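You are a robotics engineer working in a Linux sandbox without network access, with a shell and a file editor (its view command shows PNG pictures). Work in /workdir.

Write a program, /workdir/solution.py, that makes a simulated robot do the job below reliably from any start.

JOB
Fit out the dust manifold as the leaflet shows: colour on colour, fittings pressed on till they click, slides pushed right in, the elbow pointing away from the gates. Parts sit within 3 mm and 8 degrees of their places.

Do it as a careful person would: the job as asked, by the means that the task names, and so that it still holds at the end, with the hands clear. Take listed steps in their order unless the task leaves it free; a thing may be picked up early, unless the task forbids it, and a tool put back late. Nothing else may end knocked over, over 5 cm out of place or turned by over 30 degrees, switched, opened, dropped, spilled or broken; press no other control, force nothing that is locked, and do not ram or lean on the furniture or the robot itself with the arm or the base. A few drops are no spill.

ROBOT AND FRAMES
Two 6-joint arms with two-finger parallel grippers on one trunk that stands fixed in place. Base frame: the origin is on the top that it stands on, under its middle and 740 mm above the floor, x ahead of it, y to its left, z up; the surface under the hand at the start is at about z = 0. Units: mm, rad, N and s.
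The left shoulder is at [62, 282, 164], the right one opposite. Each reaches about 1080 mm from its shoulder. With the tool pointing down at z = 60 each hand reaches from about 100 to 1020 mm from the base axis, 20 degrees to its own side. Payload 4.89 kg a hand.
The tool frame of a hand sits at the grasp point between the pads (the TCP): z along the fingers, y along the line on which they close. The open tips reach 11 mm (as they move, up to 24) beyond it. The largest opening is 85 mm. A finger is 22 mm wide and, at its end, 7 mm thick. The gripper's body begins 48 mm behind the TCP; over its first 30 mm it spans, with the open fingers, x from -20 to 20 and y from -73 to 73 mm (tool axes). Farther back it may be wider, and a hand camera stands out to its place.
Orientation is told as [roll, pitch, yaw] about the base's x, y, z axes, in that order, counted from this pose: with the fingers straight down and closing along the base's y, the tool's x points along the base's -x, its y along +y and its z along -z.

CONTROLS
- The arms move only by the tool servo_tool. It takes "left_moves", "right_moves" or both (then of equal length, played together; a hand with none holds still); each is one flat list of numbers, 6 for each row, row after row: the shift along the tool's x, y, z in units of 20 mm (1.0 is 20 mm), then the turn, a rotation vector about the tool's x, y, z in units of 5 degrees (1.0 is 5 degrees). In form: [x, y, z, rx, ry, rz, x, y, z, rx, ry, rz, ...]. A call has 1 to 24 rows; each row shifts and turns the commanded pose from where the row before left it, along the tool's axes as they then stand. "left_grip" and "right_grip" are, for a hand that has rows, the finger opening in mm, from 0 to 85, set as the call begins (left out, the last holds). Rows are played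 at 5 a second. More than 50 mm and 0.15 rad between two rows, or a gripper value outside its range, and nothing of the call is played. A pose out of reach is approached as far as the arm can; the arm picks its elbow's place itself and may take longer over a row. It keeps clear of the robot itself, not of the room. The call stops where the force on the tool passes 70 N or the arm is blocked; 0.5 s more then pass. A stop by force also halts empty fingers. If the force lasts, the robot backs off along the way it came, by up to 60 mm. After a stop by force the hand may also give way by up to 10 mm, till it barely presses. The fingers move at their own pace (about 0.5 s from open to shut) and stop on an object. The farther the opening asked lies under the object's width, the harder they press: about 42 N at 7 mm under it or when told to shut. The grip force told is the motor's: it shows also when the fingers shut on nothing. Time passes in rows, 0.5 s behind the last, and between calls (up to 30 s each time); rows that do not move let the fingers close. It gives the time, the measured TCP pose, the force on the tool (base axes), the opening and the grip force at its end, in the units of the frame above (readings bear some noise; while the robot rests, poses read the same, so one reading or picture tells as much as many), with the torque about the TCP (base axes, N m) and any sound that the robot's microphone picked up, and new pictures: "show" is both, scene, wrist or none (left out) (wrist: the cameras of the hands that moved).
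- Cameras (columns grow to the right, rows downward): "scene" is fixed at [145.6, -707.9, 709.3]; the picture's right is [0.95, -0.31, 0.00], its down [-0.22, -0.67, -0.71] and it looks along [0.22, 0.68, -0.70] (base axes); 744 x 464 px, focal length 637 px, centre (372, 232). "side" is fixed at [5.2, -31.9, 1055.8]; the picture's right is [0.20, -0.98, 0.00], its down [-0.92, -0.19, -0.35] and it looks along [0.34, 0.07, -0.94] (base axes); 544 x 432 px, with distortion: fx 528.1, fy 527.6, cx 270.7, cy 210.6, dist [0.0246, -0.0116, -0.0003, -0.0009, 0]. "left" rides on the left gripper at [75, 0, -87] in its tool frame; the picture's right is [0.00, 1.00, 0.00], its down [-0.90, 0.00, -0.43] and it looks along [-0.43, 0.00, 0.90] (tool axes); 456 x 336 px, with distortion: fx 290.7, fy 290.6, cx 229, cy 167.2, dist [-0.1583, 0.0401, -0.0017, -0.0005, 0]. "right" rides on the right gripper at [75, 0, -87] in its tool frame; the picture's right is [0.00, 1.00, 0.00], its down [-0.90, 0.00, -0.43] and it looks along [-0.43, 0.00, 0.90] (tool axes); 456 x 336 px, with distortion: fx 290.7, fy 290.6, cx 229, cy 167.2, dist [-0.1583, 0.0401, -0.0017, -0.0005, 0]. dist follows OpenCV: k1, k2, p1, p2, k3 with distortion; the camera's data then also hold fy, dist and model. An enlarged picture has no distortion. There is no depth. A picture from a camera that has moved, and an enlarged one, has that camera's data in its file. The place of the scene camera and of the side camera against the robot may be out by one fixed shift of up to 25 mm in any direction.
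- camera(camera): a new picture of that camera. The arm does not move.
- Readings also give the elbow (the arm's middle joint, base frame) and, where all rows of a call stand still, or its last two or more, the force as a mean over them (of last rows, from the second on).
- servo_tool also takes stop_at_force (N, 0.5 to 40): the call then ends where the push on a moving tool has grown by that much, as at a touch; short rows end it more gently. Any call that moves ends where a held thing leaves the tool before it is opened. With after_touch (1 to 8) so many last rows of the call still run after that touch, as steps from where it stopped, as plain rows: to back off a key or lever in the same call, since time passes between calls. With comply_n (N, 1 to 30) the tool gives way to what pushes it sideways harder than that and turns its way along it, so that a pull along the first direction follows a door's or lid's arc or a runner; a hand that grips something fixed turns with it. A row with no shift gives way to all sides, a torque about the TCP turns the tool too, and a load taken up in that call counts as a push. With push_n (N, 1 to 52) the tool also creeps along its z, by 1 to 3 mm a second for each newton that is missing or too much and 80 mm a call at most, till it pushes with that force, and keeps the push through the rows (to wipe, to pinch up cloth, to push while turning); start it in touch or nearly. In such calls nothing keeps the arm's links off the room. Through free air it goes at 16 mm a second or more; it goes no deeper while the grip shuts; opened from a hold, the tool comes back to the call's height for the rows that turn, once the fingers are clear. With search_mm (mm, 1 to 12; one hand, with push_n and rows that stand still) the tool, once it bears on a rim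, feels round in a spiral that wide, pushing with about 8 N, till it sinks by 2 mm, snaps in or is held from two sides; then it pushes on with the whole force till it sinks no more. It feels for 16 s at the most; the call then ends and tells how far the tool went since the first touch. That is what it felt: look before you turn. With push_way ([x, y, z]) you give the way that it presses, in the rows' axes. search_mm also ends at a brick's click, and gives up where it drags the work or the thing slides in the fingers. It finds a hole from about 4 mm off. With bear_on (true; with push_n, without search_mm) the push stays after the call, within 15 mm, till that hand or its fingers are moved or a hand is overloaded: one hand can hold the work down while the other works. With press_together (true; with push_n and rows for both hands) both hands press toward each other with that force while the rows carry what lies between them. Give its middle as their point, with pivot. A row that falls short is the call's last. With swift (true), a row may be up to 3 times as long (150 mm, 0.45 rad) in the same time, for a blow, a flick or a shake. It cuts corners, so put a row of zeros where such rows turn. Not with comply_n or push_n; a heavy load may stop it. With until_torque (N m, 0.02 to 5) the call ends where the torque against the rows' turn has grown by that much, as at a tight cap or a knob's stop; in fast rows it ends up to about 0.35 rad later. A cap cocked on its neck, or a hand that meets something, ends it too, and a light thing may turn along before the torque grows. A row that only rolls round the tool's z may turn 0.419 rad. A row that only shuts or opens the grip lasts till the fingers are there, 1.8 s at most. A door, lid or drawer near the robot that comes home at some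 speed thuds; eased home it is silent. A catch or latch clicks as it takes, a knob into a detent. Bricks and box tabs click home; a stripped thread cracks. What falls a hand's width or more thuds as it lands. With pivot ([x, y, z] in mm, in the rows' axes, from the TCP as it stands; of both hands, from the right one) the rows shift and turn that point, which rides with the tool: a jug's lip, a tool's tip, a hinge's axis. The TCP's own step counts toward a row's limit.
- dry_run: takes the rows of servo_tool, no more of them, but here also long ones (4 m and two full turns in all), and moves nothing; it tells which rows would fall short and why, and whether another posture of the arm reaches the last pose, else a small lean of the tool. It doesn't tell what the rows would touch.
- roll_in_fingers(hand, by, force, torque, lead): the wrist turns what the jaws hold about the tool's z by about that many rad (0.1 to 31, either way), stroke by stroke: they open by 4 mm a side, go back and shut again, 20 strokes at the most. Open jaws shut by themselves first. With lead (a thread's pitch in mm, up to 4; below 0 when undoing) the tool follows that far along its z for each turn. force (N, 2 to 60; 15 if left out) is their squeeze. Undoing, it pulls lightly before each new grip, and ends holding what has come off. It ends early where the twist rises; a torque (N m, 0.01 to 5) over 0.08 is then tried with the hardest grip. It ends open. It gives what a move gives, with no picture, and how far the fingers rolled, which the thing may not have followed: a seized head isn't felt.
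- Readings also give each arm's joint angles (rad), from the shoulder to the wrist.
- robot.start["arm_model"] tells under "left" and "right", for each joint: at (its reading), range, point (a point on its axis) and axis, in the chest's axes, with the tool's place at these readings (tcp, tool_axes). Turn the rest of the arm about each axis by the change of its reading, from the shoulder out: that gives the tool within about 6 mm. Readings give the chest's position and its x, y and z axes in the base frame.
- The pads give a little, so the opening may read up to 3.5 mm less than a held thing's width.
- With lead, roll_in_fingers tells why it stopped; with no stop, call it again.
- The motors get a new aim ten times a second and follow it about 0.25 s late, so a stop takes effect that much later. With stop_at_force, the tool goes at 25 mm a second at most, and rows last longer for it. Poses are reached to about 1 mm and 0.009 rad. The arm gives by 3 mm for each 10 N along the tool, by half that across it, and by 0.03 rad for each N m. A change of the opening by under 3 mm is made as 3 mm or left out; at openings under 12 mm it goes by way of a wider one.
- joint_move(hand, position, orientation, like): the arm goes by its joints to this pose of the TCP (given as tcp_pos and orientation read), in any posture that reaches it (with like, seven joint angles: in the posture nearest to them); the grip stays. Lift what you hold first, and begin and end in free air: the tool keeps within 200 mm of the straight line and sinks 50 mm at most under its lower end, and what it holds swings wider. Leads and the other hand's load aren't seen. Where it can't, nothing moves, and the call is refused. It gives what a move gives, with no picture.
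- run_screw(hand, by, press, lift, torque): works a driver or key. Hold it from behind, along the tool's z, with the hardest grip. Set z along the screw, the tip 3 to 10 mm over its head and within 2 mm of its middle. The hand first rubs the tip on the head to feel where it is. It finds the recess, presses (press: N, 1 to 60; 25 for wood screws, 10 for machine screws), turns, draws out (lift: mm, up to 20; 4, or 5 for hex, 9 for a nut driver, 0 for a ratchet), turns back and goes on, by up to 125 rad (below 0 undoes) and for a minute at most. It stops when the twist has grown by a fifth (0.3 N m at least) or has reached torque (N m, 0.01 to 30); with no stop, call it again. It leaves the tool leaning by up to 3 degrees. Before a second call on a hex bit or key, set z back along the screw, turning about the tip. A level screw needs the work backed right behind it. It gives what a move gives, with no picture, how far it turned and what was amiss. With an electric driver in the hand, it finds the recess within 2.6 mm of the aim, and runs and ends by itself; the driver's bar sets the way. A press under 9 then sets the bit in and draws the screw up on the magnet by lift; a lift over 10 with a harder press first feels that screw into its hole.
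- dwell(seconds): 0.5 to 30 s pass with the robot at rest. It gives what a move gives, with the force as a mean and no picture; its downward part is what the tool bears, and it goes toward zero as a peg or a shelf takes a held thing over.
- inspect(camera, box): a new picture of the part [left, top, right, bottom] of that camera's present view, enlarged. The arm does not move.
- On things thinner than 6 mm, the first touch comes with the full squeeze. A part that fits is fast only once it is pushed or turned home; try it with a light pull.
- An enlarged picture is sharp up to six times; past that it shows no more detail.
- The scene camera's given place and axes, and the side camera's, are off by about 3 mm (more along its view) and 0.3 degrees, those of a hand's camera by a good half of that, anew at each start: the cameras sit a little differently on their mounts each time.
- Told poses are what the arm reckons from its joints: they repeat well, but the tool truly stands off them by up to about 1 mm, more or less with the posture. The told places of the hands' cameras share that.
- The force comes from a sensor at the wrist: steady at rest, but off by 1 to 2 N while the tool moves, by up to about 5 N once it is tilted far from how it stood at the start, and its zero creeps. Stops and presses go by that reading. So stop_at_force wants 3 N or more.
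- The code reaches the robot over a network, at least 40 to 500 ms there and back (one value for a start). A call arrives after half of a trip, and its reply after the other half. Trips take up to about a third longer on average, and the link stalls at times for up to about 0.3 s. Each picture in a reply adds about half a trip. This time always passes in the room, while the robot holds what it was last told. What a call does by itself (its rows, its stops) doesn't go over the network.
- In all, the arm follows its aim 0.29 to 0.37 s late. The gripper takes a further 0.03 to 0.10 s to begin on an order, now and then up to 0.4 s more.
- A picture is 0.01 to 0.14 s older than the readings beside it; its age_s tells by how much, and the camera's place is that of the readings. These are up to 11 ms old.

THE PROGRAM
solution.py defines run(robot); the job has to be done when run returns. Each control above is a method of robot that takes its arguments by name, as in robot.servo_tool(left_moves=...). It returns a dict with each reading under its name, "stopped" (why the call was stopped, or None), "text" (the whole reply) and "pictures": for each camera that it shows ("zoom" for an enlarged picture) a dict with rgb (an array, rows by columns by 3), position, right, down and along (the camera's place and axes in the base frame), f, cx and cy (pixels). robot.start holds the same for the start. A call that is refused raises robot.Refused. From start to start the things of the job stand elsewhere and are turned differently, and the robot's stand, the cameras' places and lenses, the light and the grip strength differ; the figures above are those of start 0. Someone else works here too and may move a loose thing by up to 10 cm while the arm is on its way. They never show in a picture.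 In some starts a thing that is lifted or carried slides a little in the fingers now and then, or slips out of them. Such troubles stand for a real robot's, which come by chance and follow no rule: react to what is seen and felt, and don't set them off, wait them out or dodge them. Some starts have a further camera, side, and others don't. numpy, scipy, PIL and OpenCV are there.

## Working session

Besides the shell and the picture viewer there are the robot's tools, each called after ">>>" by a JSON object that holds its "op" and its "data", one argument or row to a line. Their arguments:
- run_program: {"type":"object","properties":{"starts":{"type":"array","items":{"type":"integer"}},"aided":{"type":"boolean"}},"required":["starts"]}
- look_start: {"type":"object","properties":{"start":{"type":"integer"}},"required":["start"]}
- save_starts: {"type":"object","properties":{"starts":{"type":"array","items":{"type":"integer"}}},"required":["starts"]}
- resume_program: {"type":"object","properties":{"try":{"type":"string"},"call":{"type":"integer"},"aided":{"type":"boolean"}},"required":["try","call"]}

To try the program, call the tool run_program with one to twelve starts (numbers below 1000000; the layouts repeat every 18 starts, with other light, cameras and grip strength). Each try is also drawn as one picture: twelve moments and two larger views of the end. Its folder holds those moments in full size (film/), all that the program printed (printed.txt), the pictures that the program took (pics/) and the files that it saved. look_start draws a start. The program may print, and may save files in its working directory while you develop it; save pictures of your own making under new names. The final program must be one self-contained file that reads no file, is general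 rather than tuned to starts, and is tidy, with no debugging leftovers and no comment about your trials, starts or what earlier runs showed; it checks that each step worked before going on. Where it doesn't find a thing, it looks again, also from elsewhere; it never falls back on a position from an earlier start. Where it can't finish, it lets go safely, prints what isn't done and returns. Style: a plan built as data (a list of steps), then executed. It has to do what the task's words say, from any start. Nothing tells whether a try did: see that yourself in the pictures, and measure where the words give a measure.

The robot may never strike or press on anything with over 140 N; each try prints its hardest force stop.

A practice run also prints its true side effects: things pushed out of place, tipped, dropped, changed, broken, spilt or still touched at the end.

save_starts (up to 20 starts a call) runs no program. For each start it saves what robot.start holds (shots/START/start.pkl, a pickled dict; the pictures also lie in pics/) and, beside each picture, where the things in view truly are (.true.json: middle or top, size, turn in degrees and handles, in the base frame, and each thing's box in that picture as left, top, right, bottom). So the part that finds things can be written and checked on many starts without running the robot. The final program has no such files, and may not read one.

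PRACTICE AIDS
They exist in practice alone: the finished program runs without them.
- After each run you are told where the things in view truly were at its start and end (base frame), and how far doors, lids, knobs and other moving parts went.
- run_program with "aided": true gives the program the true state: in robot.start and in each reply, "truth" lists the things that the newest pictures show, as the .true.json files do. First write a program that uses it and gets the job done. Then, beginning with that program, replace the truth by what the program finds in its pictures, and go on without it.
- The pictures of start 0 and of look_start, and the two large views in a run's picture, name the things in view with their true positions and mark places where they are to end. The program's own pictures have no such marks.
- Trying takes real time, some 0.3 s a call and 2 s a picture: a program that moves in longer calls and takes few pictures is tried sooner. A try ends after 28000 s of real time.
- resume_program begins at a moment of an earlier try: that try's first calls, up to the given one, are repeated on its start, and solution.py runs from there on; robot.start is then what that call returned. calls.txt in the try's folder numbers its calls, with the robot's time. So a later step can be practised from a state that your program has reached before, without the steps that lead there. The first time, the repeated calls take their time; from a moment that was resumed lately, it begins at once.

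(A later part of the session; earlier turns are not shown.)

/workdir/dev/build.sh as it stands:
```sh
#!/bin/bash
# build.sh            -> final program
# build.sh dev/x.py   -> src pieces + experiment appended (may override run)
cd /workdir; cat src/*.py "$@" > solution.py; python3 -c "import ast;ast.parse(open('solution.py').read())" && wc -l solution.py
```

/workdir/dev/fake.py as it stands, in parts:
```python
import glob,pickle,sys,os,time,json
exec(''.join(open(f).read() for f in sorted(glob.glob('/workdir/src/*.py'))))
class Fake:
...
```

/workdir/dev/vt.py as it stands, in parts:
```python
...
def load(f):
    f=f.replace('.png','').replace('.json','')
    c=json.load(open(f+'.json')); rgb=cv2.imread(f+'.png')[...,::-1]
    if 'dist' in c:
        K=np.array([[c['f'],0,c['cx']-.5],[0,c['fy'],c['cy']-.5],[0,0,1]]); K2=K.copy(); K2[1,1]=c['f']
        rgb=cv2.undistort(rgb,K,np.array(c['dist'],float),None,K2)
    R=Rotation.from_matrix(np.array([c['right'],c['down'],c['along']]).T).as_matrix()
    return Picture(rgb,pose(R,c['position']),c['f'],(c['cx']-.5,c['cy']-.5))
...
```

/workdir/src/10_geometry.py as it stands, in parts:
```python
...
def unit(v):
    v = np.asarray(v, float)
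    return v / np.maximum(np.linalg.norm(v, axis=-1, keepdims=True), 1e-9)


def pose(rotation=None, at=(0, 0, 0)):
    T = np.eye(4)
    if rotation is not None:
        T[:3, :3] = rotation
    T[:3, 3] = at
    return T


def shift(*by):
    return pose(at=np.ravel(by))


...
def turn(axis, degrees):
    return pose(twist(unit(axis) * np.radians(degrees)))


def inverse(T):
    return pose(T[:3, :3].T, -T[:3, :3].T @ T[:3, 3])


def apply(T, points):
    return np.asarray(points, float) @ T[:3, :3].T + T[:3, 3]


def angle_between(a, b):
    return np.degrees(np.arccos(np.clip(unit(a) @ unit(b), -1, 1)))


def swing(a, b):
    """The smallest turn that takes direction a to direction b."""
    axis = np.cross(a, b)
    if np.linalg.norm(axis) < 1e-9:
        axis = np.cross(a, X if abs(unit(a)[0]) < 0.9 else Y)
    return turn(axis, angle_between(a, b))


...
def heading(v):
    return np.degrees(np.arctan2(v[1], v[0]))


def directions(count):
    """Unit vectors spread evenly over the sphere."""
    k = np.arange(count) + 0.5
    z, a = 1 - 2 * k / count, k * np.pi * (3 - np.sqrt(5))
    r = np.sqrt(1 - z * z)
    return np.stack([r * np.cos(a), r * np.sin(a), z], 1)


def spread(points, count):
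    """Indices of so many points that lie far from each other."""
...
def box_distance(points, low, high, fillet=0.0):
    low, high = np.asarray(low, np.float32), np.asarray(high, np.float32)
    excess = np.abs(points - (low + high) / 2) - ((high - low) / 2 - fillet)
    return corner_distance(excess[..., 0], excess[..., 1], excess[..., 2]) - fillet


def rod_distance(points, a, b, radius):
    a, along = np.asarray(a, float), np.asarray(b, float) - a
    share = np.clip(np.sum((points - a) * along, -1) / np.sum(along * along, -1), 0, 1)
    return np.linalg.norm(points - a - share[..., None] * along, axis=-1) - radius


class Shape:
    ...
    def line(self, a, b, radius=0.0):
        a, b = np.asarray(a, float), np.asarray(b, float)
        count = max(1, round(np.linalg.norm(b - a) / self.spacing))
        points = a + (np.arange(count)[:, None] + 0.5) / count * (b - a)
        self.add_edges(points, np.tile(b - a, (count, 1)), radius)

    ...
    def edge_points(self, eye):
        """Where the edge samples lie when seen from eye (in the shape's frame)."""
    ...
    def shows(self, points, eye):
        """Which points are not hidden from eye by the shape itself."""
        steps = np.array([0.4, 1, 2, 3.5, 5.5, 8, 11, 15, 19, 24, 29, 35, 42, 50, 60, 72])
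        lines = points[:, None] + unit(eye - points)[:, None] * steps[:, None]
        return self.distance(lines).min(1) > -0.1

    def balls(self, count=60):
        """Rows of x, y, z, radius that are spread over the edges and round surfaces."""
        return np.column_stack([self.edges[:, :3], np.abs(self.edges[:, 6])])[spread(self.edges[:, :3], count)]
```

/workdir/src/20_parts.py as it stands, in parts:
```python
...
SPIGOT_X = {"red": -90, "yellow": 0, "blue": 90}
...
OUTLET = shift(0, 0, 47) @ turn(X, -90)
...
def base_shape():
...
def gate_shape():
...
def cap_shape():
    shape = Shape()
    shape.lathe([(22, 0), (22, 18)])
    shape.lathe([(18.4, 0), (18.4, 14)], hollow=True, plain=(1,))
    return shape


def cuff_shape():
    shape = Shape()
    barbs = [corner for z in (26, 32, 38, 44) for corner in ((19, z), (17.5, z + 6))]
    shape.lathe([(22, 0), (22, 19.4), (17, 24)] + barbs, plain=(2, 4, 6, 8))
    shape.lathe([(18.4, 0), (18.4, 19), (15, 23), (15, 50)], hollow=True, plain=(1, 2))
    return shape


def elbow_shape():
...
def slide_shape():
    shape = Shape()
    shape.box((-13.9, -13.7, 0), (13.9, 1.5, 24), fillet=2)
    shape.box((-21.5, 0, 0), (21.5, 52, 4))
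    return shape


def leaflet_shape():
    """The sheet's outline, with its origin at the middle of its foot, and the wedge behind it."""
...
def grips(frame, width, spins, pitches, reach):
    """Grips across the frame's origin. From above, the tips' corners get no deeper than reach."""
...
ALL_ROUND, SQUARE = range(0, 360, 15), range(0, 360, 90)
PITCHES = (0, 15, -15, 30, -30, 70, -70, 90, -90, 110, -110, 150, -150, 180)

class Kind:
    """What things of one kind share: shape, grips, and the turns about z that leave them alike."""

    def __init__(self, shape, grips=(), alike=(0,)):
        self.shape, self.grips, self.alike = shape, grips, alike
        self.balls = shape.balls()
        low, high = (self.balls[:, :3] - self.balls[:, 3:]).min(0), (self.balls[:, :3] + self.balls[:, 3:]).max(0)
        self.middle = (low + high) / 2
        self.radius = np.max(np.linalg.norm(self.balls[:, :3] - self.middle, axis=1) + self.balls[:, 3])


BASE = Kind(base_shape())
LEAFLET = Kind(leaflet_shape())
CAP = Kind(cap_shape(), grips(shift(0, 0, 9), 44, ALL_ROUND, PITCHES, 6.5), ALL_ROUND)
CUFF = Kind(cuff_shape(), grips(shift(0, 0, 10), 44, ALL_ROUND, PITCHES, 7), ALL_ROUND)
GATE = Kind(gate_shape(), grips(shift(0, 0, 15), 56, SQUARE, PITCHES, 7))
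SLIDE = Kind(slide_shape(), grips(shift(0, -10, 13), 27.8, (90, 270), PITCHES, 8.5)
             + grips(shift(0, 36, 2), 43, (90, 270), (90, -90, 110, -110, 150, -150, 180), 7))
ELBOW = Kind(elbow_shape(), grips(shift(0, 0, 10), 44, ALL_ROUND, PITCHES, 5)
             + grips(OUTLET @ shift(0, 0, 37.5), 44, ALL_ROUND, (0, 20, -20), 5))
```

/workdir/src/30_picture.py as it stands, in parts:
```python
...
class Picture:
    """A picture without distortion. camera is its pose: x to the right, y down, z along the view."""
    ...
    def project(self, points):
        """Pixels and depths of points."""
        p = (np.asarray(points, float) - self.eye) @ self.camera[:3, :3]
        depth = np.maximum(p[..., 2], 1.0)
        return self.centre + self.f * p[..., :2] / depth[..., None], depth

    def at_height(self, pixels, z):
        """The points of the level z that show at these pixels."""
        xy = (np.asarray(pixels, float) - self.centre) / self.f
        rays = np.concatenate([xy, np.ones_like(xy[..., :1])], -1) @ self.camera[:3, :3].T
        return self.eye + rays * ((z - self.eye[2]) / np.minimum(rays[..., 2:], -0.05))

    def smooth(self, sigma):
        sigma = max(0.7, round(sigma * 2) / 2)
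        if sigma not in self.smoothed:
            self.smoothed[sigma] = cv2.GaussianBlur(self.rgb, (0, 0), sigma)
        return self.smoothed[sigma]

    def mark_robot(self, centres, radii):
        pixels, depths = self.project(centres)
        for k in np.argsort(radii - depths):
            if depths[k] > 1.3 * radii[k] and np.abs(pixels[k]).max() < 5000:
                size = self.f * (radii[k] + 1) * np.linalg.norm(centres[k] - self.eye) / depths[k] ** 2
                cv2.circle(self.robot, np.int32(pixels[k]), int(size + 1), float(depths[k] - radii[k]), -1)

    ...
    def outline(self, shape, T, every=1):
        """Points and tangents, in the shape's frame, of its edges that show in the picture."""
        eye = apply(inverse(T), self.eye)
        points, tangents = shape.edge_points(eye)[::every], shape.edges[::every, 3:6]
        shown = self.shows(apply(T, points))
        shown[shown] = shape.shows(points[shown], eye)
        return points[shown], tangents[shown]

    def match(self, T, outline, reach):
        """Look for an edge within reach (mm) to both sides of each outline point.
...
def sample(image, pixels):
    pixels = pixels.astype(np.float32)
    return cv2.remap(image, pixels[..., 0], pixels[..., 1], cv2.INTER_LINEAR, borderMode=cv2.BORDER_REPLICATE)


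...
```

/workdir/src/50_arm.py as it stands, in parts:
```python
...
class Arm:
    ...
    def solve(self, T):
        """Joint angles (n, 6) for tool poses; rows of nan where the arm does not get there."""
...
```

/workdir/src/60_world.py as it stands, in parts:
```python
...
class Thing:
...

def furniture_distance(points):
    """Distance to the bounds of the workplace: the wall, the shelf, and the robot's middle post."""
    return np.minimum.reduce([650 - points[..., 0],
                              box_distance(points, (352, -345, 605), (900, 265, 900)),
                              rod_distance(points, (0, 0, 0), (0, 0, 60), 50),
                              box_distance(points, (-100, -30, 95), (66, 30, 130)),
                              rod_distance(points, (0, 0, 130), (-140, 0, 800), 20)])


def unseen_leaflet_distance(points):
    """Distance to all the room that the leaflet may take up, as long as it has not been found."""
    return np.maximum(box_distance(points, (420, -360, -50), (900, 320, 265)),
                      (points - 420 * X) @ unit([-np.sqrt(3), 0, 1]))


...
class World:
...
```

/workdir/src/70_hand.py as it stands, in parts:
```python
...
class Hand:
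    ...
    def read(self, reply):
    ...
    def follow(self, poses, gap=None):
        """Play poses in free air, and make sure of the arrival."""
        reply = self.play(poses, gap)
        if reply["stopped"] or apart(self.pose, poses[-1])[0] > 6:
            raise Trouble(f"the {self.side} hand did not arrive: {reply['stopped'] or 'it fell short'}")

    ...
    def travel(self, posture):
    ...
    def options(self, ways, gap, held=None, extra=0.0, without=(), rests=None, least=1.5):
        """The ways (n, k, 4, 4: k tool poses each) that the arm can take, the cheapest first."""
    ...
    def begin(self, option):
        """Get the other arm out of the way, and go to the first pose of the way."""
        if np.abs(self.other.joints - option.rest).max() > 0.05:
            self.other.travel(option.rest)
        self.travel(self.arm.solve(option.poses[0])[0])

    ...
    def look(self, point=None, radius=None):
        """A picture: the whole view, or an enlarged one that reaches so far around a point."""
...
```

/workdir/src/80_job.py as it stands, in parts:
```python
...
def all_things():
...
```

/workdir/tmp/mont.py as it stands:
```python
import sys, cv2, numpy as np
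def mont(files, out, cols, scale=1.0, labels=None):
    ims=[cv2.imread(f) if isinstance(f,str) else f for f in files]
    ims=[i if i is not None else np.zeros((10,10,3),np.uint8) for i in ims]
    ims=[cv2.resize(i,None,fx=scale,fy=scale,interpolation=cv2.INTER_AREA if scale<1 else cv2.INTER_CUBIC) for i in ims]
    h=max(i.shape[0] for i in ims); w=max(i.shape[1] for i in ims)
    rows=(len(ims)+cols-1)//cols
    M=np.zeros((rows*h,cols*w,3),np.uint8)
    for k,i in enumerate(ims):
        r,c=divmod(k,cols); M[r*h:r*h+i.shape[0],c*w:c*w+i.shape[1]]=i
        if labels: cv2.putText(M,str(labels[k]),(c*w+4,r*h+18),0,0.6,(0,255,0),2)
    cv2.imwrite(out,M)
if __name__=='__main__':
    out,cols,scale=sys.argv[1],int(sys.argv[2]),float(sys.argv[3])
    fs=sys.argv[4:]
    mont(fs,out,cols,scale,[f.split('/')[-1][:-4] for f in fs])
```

View /workdir/tmp/a.png

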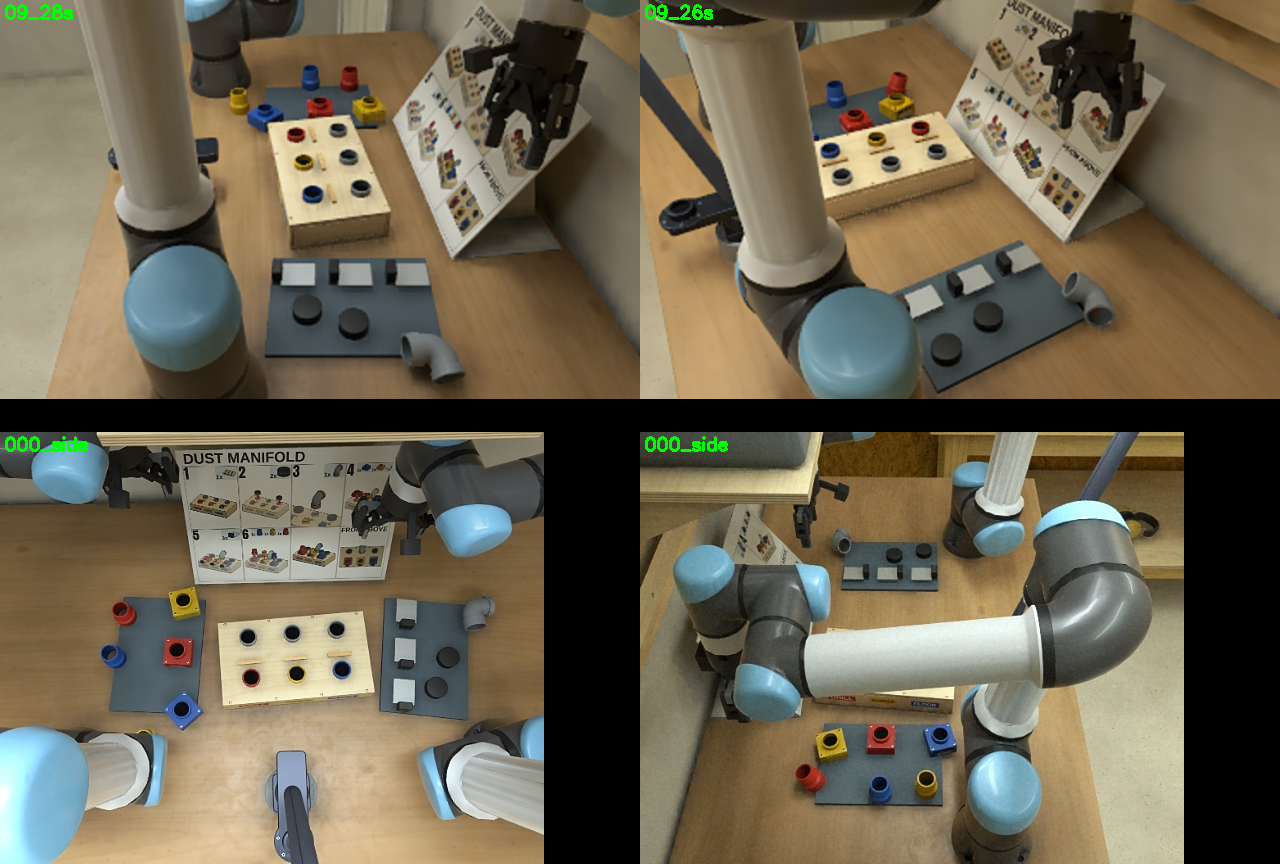

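```bash
cd /workdir && cat > dev/c2.py <<'E'
import sys
def run(robot):
    sys.stdout=open('log.txt','w',buffering=1)
    w=World(robot,all_things())
    for h in w.hands: h.follow(h.line(shift(0,0,min(0,280-h.pose[2,3]))@h.pose)); h.follow(h.line(shift(min(0,330-h.pose[0,3]),0,0)@h.pose))
    for h,s in ((w.left,1),(w.right,-1)):
        h.other.travel(h.other.rests[0])
        for eye,tg in (((330,s*480,300),(560,0,480)),((280,s*150,280),(600,-s*100,500)),((330,-s*100,300),(620,s*200,480)),((330,s*300,300),(650,s*560,400))):
            ways=[]
            for roll in range(0,360,20):
              for d in ((0,0,0),(-50,0,0),(0,0,-50),(0,0,50),(-50,0,50)):
                e=np.array(eye)+d
                C=shift(e)@swing(Z,np.array(tg)-e)@turn(Z,roll); ways.append(C@inverse(h.camera))
            o=h.options(np.array(ways)[:,None],85,least=20)
            print(eye,len(o))
            if o:
                try: h.begin(o[0]); h.look()
                except Trouble as e: print(e)
E
dev/build.sh dev/c2.py
```

```text
979 solution.py
```

>>> {"op": "run_program", "data": {
  "starts": [1],
  "aided": true
}}

```text
start 1: the program ran to its end; ended at 48 s after 20 calls; force stops 0; side effects: none; picture: runs/010_start1/film.png
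truly, at the start (base frame, mm): manifold base middle [261.0, -15.0, 37.0], turned -86.0 degrees; gate slide middle [186.0, -238.0, 29.0], turned -97.0 degrees; gate slide middle [274.0, -249.0, 29.0], turned -97.0 degrees; gate slide middle [361.0, -260.0, 29.0], turned -97.0 degrees; red blast gate middle [285.0, 225.0, 29.0], turned -94.0 degrees; red hose cuff middle [371.0, 342.0, 34.0], turned 79.0 degrees; yellow blast gate middle [394.0, 215.0, 29.0], turned 102.0 degrees; yellow hose cuff middle [107.0, 285.0, 25.0], turned 20.0 degrees; blue blast gate middle [163.0, 212.0, 29.0], turned 41.0 degrees; blue hose cuff middle [279.0, 359.0, 34.0], turned -13.0 degrees; outlet elbow middle [358.0, -406.0, 27.0], turned -62.0 degrees; blanking cap middle [200.0, -306.0, 18.0], turned -108.0 degrees; blanking cap middle [263.0, -339.0, 18.0], turned -97.0 degrees; leaflet middle [542.0, -13.0, 133.0], turned -90.0 degrees; slide board middle [269.0, -294.0, 9.0], turned -97.0 degrees; gate board middle [288.0, 270.0, 5.0], turned -94.0 degrees
truly, at the end (base frame, mm): manifold base middle [261.0, -15.0, 37.0], turned -86.0 degrees; gate slide middle [186.0, -238.0, 29.0], turned -97.0 degrees; gate slide middle [274.0, -249.0, 29.0], turned -97.0 degrees; gate slide middle [361.0, -260.0, 29.0], turned -97.0 degrees; red blast gate middle [285.0, 225.0, 29.0], turned -94.0 degrees; red hose cuff middle [371.0, 342.0, 34.0], turned 79.0 degrees; yellow blast gate middle [394.0, 215.0, 29.0], turned 102.0 degrees; yellow hose cuff middle [107.0, 285.0, 25.0], turned 20.0 degrees; blue blast gate middle [163.0, 212.0, 29.0], turned 41.0 degrees; blue hose cuff middle [279.0, 359.0, 34.0], turned -13.0 degrees; outlet elbow middle [358.0, -406.0, 27.0], turned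 -62.0 degrees; blanking cap middle [200.0, -306.0, 18.0], turned -108.0 degrees; blanking cap middle [263.0, -339.0, 18.0], turned -97.0 degrees; slide board middle [269.0, -294.0, 9.0], turned -97.0 degrees
```

```bash
cd /workdir && cat runs/010_start1/log.txt; python3 tmp/mont.py tmp/a.png 4 1 $(ls runs/010_start1/pics/*_{left,right}.png | grep -v 000_)
```

```text
(330, 480, 300) 42
(280, 150, 280) 11
(330, -100, 300) 0
(330, 300, 300) 6
(330, -480, 300) 42
(280, -150, 280) 11
(330, 100, 300) 0
(330, -300, 300) 6
```

View /workdir/tmp/a.png

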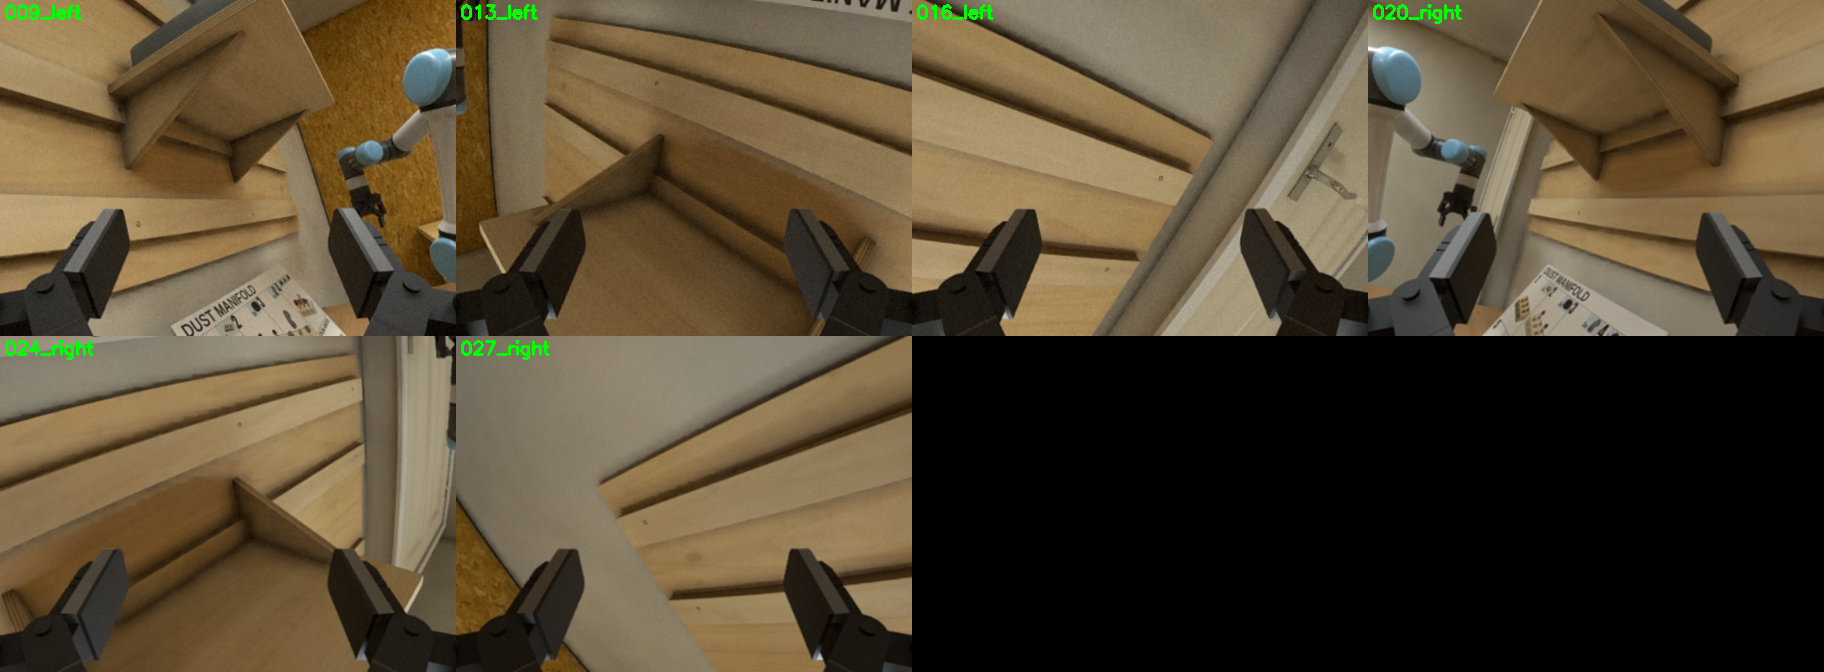

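```bash
cd /workdir && python3 - <<'E'
import json,numpy as np,cv2
def ray(f,u):
    c=json.load(open('runs/010_start1/pics/'+f+'.json')); K=np.array([[c['f'],0,c['cx']],[0,c['fy'],c['cy']],[0,0,1]])
    x,y=cv2.undistortPoints(np.array([[u]],float),K,np.array(c['dist']))[0,0]
    d=np.array(c['right'])*x+np.array(c['down'])*y+c['along']; return np.array(c['position']),d/np.linalg.norm(d)
def tri(*o):
    A=0;b=0
    for f,u in o:
        p,d=ray(f,u); M=np.eye(3)-np.outer(d,d); A=A+M; b=b+M@p
    return np.linalg.solve(A,b).round()
L,R='009_left','020_right'
print('left bottom',tri((L,(127,167)),(R,(229,180)),('024_right',(236,143))),'left front',tri((L,(243,32)),(R,(149,107))))
print('right bottom',tri((L,(234,182)),(R,(349,165)),('013_left',(205,135))),'right front',tri((L,(304,112)),(R,(232,14))))
print('shelf corner L',tri((R,(128,101)),('024_right',(422,238))),'R',tri((L,(333,102)),('013_left',(24,226))))
print('screw',tri((L,(138,224)),('024_right',(239,89)),(R,(210,213))))
print('cleat low R',tri(('027_right',(145,148)),('013_left',(96,18)),(L,(297,234))))
E
```

```text
left bottom [651. 165. 494.] left front [408. 175. 594.]
right bottom [ 649. -206.  493.] right front [ 419. -207.  602.]
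shelf corner L [355. 198. 597.] R [ 348. -243.  610.]
screw [632. 180. 401.]
cleat low R [ 666. -723.  315.]
```

```bash
cd /workdir && python3 - <<'E'
s=open('src/60_world.py').read()
a=s.index('def furniture_distance'); b=s.index('def unseen_leaflet')
s=s[:a]+'''def furniture_distance(points):
    """Distance to the workplace's bounds: the wall, the shelf, its brackets, the robot's middle post."""
    brackets = np.maximum(box_distance(points, (405, -325, 480), (900, 235, 900)),
                          (points - (405, 0, 598)) @ unit([-0.44, 0, -1]))
    return np.minimum.reduce([630 - points[..., 0], brackets,
                              box_distance(points, (348, -345, 600), (900, 265, 900)),
                              rod_distance(points, (0, 0, 0), (0, 0, 60), 50),
                              box_distance(points, (-100, -30, 95), (66, 30, 130)),
                              rod_distance(points, (0, 0, 130), (-140, 0, 800), 20)])


'''+s[b:]
open('src/60_world.py','w').write(s)
E
cat > dev/vt.py <<'E'
import json,glob,sys,os,pickle,time
exec(''.join(open(f).read() for f in sorted(glob.glob('/workdir/src/*.py'))))
def load(f):
    f=f.replace('.png','').replace('.json','')
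    c=json.load(open(f+'.json')); c['rgb']=cv2.imread(f+'.png')[...,::-1]
    return Picture(c)
def dataset():
    out={}
    for f in sorted(glob.glob('/workdir/runs/00[89]_*/data.pkl')):
        out[int(f.split('start')[1].split('/')[0])]=pickle.load(open(f,'rb'))
    return dict(sorted(out.items()))
def pic(e):
    p=Picture(e['shot']); p.mark_robot(*e['body']); return p
def draw(pic,items,s=2,col=(0,255,0)):
    im=cv2.resize(np.clip(pic.rgb[...,::-1],0,255).astype(np.uint8),None,fx=s,fy=s,interpolation=cv2.INTER_CUBIC)
    for shape,T in items:
        l,t=pic.outline(shape,T)
        for u in pic.project(apply(T,l))[0]:
            u=((u+.5)*s-.5); cv2.circle(im,(int(u[0]*16),int(u[1]*16)),int(12*min(s,1.5)),col,-1,cv2.LINE_AA,4)
    return im
sys.path.insert(0,'/workdir/tmp')
from mont import mont
def desc(T): return f"at {T[:3,3].round(1)} yaw {heading(T[:3,0]):.1f} tilt {angle_between(T[:3,2],Z):.1f}"
def rect(pic,T,xr,yr,s=4,grid=10):
    xs=np.arange(xr[0],xr[1],1/s)+.5/s; ys=np.arange(yr[1],yr[0],-1/s)-.5/s
    G=np.stack([*np.meshgrid(xs,ys),np.zeros((len(ys),len(xs)))],-1)
    im=np.ascontiguousarray(np.clip(sample(pic.rgb,pic.project(apply(T,G))[0]),0,255)[...,::-1].astype(np.uint8))
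    for x in range(int(np.ceil(xr[0]/grid))*grid,xr[1],grid):
        for y in range(int(np.ceil(yr[0]/grid))*grid,yr[1],grid):
            cv2.circle(im,(int((x-xr[0])*s),int((yr[1]-y)*s)),2 if x==0 or y==0 else 1,(0,255,0),-1)
    return im
E
cat > dev/s1.py <<'E'
from vt import *
D=dataset(); allv={}
for k,d in D.items():
    rows={}
    for e in d:
        if e['tag']!='wide': continue
        p=pic(e); sm=p.smooth(1.0); L=np.log(sm+4)
        F=np.stack([L[...,0]-L[...,2],L[...,1]-(L[...,0]+L[...,2])/2,L.mean(2)],-1)
        free=np.isinf(p.robot); w=F[free&(F[...,0]>.35)&(F[...,0]<1.1)]; ref=np.median(w,0); rows.setdefault('wood',[]).append(ref)
        for t in e['truth']:
            c=np.array(t['centre']); n=t['name'].split(); R=turn(Z,t['yaw'])[:3,:3]; pts=[]
            if n[-1]=='cap': pts=[('cap',c+9*Z)]
            if n[-1]=='slide' and t['tilt']<3: pts=[('blade',c+R@[0,12,-8]),('handle',c+R@[0,-26,12])]
            if n[-1]=='gate' and t['tilt']<3: pts=[(n[0],c+R@[23*a,23*b,8]) for a,b in ((1,0),(0,1),(-1,0),(0,-1))]
            if n[-1]=='base': pts=[('base',c+R@[45,0,25])]
            if n[-1]=='elbow': pts=[('elbow',c+15*Z)]
            if n[-1]=='board': pts=[('board',c*[1,1,0]+R@[a,b,9]) for a in (-80,0,80) for b in (-45,45)]
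            if n[-1]=='leaflet': pts=[('leaf',c*[1,1,0]+R@[a,-96+5,8]) for a in (-200,-100,0,100,200)]
            for name,q in pts:
                if p.shows(q[None])[0]:
                    u=p.project(q)[0].round().astype(int); allv.setdefault(name,[]).append(F[u[1],u[0]]-ref)
    print(k,np.round(np.min(rows['wood'],0),2),np.round(np.max(rows['wood'],0),2))
for n,v in allv.items(): print(n,len(v),*[np.round(np.percentile(np.array(v)[:,c],[2,15,50,85,98]),2) for c in range(3)])
E
cd dev && python3 s1.py
```

```text
0 [0.55 0.04 4.6 ] [0.8  0.06 5.04]
1 [0.45 0.05 4.55] [0.69 0.08 4.97]
3 [0.5  0.08 4.49] [0.7  0.1  4.83]
4 [0.56 0.07 4.5 ] [0.72 0.09 4.8 ]
5 [0.52 0.07 4.62] [0.73 0.1  4.95]
6 [0.55 0.08 4.33] [0.79 0.1  4.8 ]
7 [0.54 0.07 4.61] [0.79 0.1  5.08]
10 [0.52 0.06 4.63] [0.75 0.08 4.99]
11 [0.52 0.05 4.27] [0.8  0.08 4.9 ]
12 [0.56 0.08 4.5 ] [0.81 0.11 4.84]
13 [0.6  0.07 4.55] [0.8  0.09 4.85]
14 [0.7  0.08 4.49] [0.81 0.09 4.68]
15 [0.51 0.06 4.52] [0.78 0.09 5.02]
16 [0.6  0.08 4.42] [0.87 0.11 4.99]
blade 97 [-0.76 -0.72 -0.63 -0.46 -0.32] [-0.09 -0.07 -0.06 -0.04 -0.03] [-0.02  0.2   0.54  0.89  1.01]
handle 87 [-0.73 -0.69 -0.6  -0.44 -0.25] [-0.09 -0.08 -0.06 -0.05 -0.02] [-1.35 -0.97 -0.56 -0.11  0.06]
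elbow 30 [-0.73 -0.71 -0.66 -0.58 -0.43] [-0.07 -0.06 -0.06 -0.05 -0.02] [-0.99 -0.16  0.13  0.33  0.43]
cap 69 [-0.73 -0.68 -0.61 -0.43 -0.24] [-0.08 -0.07 -0.06 -0.05 -0.02] [-1.47 -1.13 -0.68 -0.33 -0.16]
board 435 [-1.56 -0.84 -0.77 -0.61 -0.53] [-0.1  -0.05 -0.04 -0.02 -0.01] [-1.   -0.68 -0.26 -0.03  0.13]
base 23 [-0.4  -0.28 -0.19 -0.1  -0.01] [-0.01 -0.    0.01  0.02  0.04] [-0.01  0.2   0.46  0.62  0.71]
red 147 [0.12 0.3  0.89 1.05 1.38] [-0.7  -0.51 -0.48 -0.44 -0.4 ] [-2.   -0.99 -0.69 -0.12  0.08]
leaf 100 [-0.62 -0.58 -0.45 -0.35 -0.28] [-0.06 -0.05 -0.05 -0.04 -0.03] [-0.17  0.1   0.29  0.49  0.62]
yellow 75 [0.73 0.86 1.47 1.77 1.96] [0.39 0.44 0.69 0.82 0.91] [-1.57 -0.79 -0.45 -0.03  0.08]
blue 116 [-2.07 -1.74 -1.55 -1.36 -1.26] [-0.16 -0.15 -0.11 -0.06 -0.03] [-1.75 -0.81 -0.41  0.04  0.2 ]
```

```bash
cd /workdir && python3 - <<'E'
s=open('src/20_parts.py').read()
a=s.index('class Kind:')
s=s[:a]+'''class Kind:
    """What things of one kind share.

    spins are the turns about z at which it looks different, alike those at which it fits the same.
    """

    def __init__(self, shape, spins, grips=(), alike=(0,)):
        self.shape, self.spins, self.grips, self.alike = shape, spins, grips, alike
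        self.balls = shape.balls()
        centres, radii = self.balls[:, :3], self.balls[:, 3:]
        self.middle = ((centres - radii).min(0) + (centres + radii).max(0)) / 2
        self.radius = np.max(np.linalg.norm(centres - self.middle, axis=1, keepdims=True) + radii)
        self.templates = {}

    def template(self, view):
        """Points and tangents, side by side, of the outline as seen from VIEWS[view]."""
        if view not in self.templates:
            eye = self.middle + 350 * VIEWS[view]
            points, tangents = self.shape.edge_points(eye), self.shape.edges[:, 3:6]
            across = np.cross(tangents, VIEWS[view])
            shown = np.flatnonzero(self.shape.shows(points, eye) & (np.linalg.norm(across, axis=1) > 0.3))
            flat = np.hstack([np.cross(points, VIEWS[view]), 6 * np.abs(unit(across))])
            self.templates[view] = np.hstack([points, tangents])[shown[spread(flat[shown], 56)]]
        return self.templates[view]


VIEWS = directions(300)
BASE = Kind(base_shape(), range(0, 360, 3))
LEAFLET = Kind(leaflet_shape(), range(-110, -69, 2))
CAP = Kind(cap_shape(), (0,), grips(shift(0, 0, 9), 44, ALL_ROUND, PITCHES, 6.5), ALL_ROUND)
CUFF = Kind(cuff_shape(), (0,), grips(shift(0, 0, 10), 44, ALL_ROUND, PITCHES, 7), ALL_ROUND)
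GATE = Kind(gate_shape(), range(0, 90, 9), grips(shift(0, 0, 15), 56, SQUARE, PITCHES, 7))
SLIDE = Kind(slide_shape(), range(0, 360, 9), grips(shift(0, -10, 13), 27.8, (90, 270), PITCHES, 8.5)
             + grips(shift(0, 36, 2), 43, (90, 270), (90, -90, 110, -110, 150, -150, 180), 7))
ELBOW = Kind(elbow_shape(), range(0, 360, 15), grips(shift(0, 0, 10), 44, ALL_ROUND, PITCHES, 5)
             + grips(OUTLET @ shift(0, 0, 37.5), 44, ALL_ROUND, (0, 20, -20), 5))
'''
open('src/20_parts.py','w').write(s)
E
cat > src/40_search.py <<'E'


# ======================================================================================
# Searching a picture for a thing
# ======================================================================================

def colour_shares(rgb):
    """How much each pixel is of each colour, from 0 to 1."""
    r, g, b = np.moveaxis(np.log(rgb + 4), -1, 0)
    warm, green = r - b, g - (r + b) / 2
    shares = {"red": np.clip(-green / 0.15 - 0.7, 0, 1) * (warm > 0.3),
              "yellow": np.clip(green / 0.15 - 1.5, 0, 1),
              "blue": np.clip(-warm / 0.25 - 1.3, 0, 1)}
    shares["any"] = np.ones_like(r)
    shares["grey"] = np.clip(1 - sum(shares[colour] for colour in SPIGOT_X), 0, 1) * np.clip((0.75 - warm) / 0.3, 0, 1)
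    return shares


BINS = 8   # of edge directions


def edge_maps(picture, grid, pitch, colour):
    """The picture laid on a level grid: one map for each edge direction, and one of the colour."""
    pixels, depths = picture.project(grid)
    image = sample(picture.smooth(0.7 * pitch * picture.f / np.median(depths)), pixels)
    seen = picture.shows(grid * [1, 1, 0] + grid[..., 2:] * Z)
    seen &= np.isinf(cv2.remap(picture.screen, *np.moveaxis(np.float32(pixels), -1, 0), cv2.INTER_NEAREST))
    scale = 8 * (cv2.blur(image.mean(2), (7, 7)) + 30)[..., None]
    dx, dy = (cv2.Sobel(image, cv2.CV_32F, *order) / scale for order in ((1, 0), (0, 1)))
    double = np.sum((dx + 1j * dy) ** 2, 2)
    strength = np.abs(double) / (np.abs(double) + 0.035 ** 2) * cv2.erode(np.uint8(seen), np.ones((3, 3)))
    maps = []
    for k in range(BINS):
        facing = np.cos(np.angle(double) - 2 * np.pi * k / BINS)
        along = np.float32(strength * np.maximum(-facing, 0) ** 2)
        maps.append(cv2.GaussianBlur(cv2.dilate(along, np.ones((3, 3))), (0, 0), 1.0))
    maps = np.where(seen, np.maximum(maps - 0.4 * np.mean(maps, 0), 0), 0.12)
    return np.uint8(255 * maps[:, ::2, ::2]), np.float32(colour_shares(image)[colour] * seen)[::2, ::2]


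def orientations(kind, tilt, count):
    """Rotations with the z axis up to tilt from the vertical; count sets how close they lie."""
    axes = [Z] + [axis for axis in directions(count) if angle_between(axis, Z) < tilt]
    spins = np.array([turn(Z, angle)[:3, :3] for angle in kind.spins])
    return np.concatenate([swing(Z, axis)[:3, :3] @ spins for axis in axes])


def search(picture, thing, rotations, around, reach, apart_by, count):
    """The best matches of the thing's outline within reach of a point, as (score, pose)."""
    kind, side = thing.kind, 16
    small = kind.radius < 100
    pitch = 1.0 if small else 2.5
    turned = (kind.balls[:, :3] - kind.middle) @ rotations.transpose(0, 2, 1)
    heights = np.max(kind.balls[:, 3] - turned[..., 2], 1) + 6 * small
    level, tiles = np.median(heights), int(np.ceil(reach / (side * pitch)))
    border = int(0.8 * kind.radius / pitch)
    steps = (np.arange(2 * (tiles * side + 2 * border)) - tiles * side - 2 * border) * pitch
    grid = np.stack(np.broadcast_arrays(around[0] + steps, around[1] + steps[:, None], level), -1)
    maps, colour = edge_maps(picture, grid, pitch, thing.colour)
    colour = np.minimum(cv2.GaussianBlur(colour, (0, 0), 0.2 * kind.radius / pitch) / 0.5, 1)
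    windows = np.lib.stride_tricks.sliding_window_view(maps, (side, side), (1, 2))
    found = []
    for row, column in itertools.product(border + side * np.arange(tiles), repeat=2):
        tint = colour[row:row + side, column:column + side]
        if tint.max() < 0.5:
            continue
        middles = grid[2 * row + side, 2 * column + side] + (heights - level)[:, None] * Z
        views = np.argmax(np.einsum("ni,nij->nj", picture.eye - middles, rotations) @ VIEWS.T, 1)
        local = np.array([kind.template(view) for view in views])
        points = (local[..., :3] - kind.middle) @ rotations.transpose(0, 2, 1) + middles[:, None] - picture.eye
        ends = points + local[..., 3:] @ rotations.transpose(0, 2, 1)
        points, ends = (picture.eye[:2] + p[..., :2] * (level - picture.eye[2]) / np.minimum(p[..., 2:], -20)
                        for p in (points, ends))
        bins = np.round(np.arctan2(*(ends - points).T[::-1]).T / np.pi * BINS).astype(int) % BINS
        cells = np.round((points - grid[0, 0, :2]) / (2 * pitch) - side / 2).astype(int)
        cells = np.clip(cells, 0, windows.shape[1] - 1)
        scores = windows[bins, cells[..., 1], cells[..., 0]].sum(1, dtype=np.uint16) * (tint / 255 / local.shape[1])
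        scores = scores.reshape(len(rotations), -1)
        for k in np.argsort(-scores.max(1))[:60]:
            v, u = divmod(scores[k].argmax(), side)
            middle = middles[k] + 2 * pitch * np.array([u - side / 2, v - side / 2, 0])
            found.append((scores[k].max(), pose(rotations[k], middle) @ shift(-kind.middle)))
    best = []
    for score, T in sorted(found, key=lambda match: -match[0]):
        if len(best) < count and all(apart_by(T, other) for _, other in best):
            best.append((score, T))
    return best
E
cat > dev/s2.py <<'E'
from vt import *
D=dataset()
K={'cap':(CAP,'grey',0,1),'slide':(SLIDE,'grey',0,1),'elbow':(ELBOW,'grey',180,30),'gate':(GATE,None,0,1),'cuff':(CUFF,None,25,100),'base':(BASE,'any',0,1),'leaflet':(LEAFLET,'any',0,1)}
from collections import defaultdict
st=defaultdict(list); tm=defaultdict(list)
for k in map(int,sys.argv[1:]):
    for e in D[k]:
        if e['tag']!='wide' or e['view']>2: continue
        p=pic(e); c0=p.at_height(p.size*[.5,.45],20)
        for name in sorted({t['name'] for t in e['truth'] if 'board' not in t['name']}):
            n=name.split(); kind,col,tilt,cnt=K[n[-1]]; th=Thing(name,kind,col or n[0])
            cs=np.array([t['centre'] for t in e['truth'] if t['name']==name]); u=p.project(cs)[0]
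            vis=p.shows(cs)&np.all((u>22)&(u<p.size-22),1)
            if n[-1]=='leaflet': vis[:]=True; 
            if not vis.any(): continue
            t0=time.time(); mid=lambda T:apply(T,kind.middle)
            r=search(p,th,orientations(kind,tilt,cnt),c0 if n[-1]!='leaflet' else (600,0),290,lambda a,b:np.linalg.norm(mid(a)-mid(b))>30,8); tm[n[-1]].append(time.time()-t0)
            d=np.array([[np.linalg.norm((mid(T)-c)[:2]) for s,T in r] for c in cs]).reshape(len(cs),-1)
            false=max([s for (s,T),dd in zip(r,d.min(0)) if dd>25],default=0)
            for c,dd in zip(cs[vis],d[vis]):
                i=np.flatnonzero(dd<25)
                st[n[-1]].append(f"{r[i[0]][0]:.2f}/{false:.2f}#{i[0]}" if len(i) else f"MISS({k}.{e['view']})/{false:.2f}")
for n in st: print(n,round(np.mean(tm[n]),2),' '.join(st[n]).replace('0.','.'))
E
cd dev && python3 s2.py 0 1 3 5 7 12
```

```text
cap 0.21 .58/.50#1 .74/.50#0 .74/.64#0 .75/.42#0 .69/.56#0 .63/.56#1 .76/.48#0 .74/.48#1 .71/.68#0 .73/.42#0 .75/.44#0 .74/.44#1
slide 0.44 .70/.41#1 .74/.41#0 .70/.41#2 .71/.45#0 .70/.49#0 .67/.49#1 .70/.51#1 .73/.51#0 .64/.51#2 .76/.36#0 .67/.36#2 .70/.36#1 .71/.47#0 .69/.39#0 .59/.39#1 .65/.50#0 .61/.50#1 .75/.48#0 .70/.48#1 .42/.48#4 .61/.49#0
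leaflet 0.14 MISS(.0)/.29 MISS(.1)/.34 MISS(.2)/.25 MISS(1.0)/.25 MISS(1.1)/.35 MISS(1.2)/.24 MISS(3.1)/.41 MISS(3.2)/.23 MISS(5.0)/.28 MISS(5.1)/.36 MISS(5.2)/.29 MISS(7.0)/.22 MISS(7.1)/.31 MISS(7.2)/.27 MISS(12.0)/.24 MISS(12.1)/.36 MISS(12.2)/.23
elbow 2.14 .52/.52#0 .45/.53#6 MISS(3.0)/.50 .46/.56#5 .44/.53#2 .51/.55#2
gate 0.23 .45/.23#0 .30/.28#0 .54/.35#0 .67/.30#0 .65/.08#0 .63/.21#0 .65/.23#0 .70/.32#0 .63/.13#0 .66/.23#0 .72/.23#0 .59/.30#0 .64/.43#0 .69/.31#0 .61/.28#0 .67/.19#0 .55/.26#0 .55/.22#0 .67/.33#0 .71/.34#0 .58/.22#0 .62/.16#0 .66/.29#0 .61/.26#0 .69/.32#0 .69/.20#0 .65/.35#0 .64/.30#0 .66/.35#0 .69/.31#0 .69/.12#0
base 0.45 .72/.54#0 .30/.34#7 .69/.47#0 .57/.48#0 .66/.49#0 .73/.49#0 .56/.50#0 .64/.50#0
cuff 0.2 .68/.57#0 .55/.60#1 MISS(1.1)/.49 MISS(1.1)/.46 MISS(1.1)/.26 .63/.15#0 .64/.55#0 .51/.46#0 .60/.61#1 .51/.56#1 .46/.45#0 .59/.57#0 .66/.56#0 MISS(7.1)/.43 MISS(7.1)/.49 .65/.42#0 .49/.55#1 MISS(12.1)/.44 .69/.54#0 .62/.55#0
```

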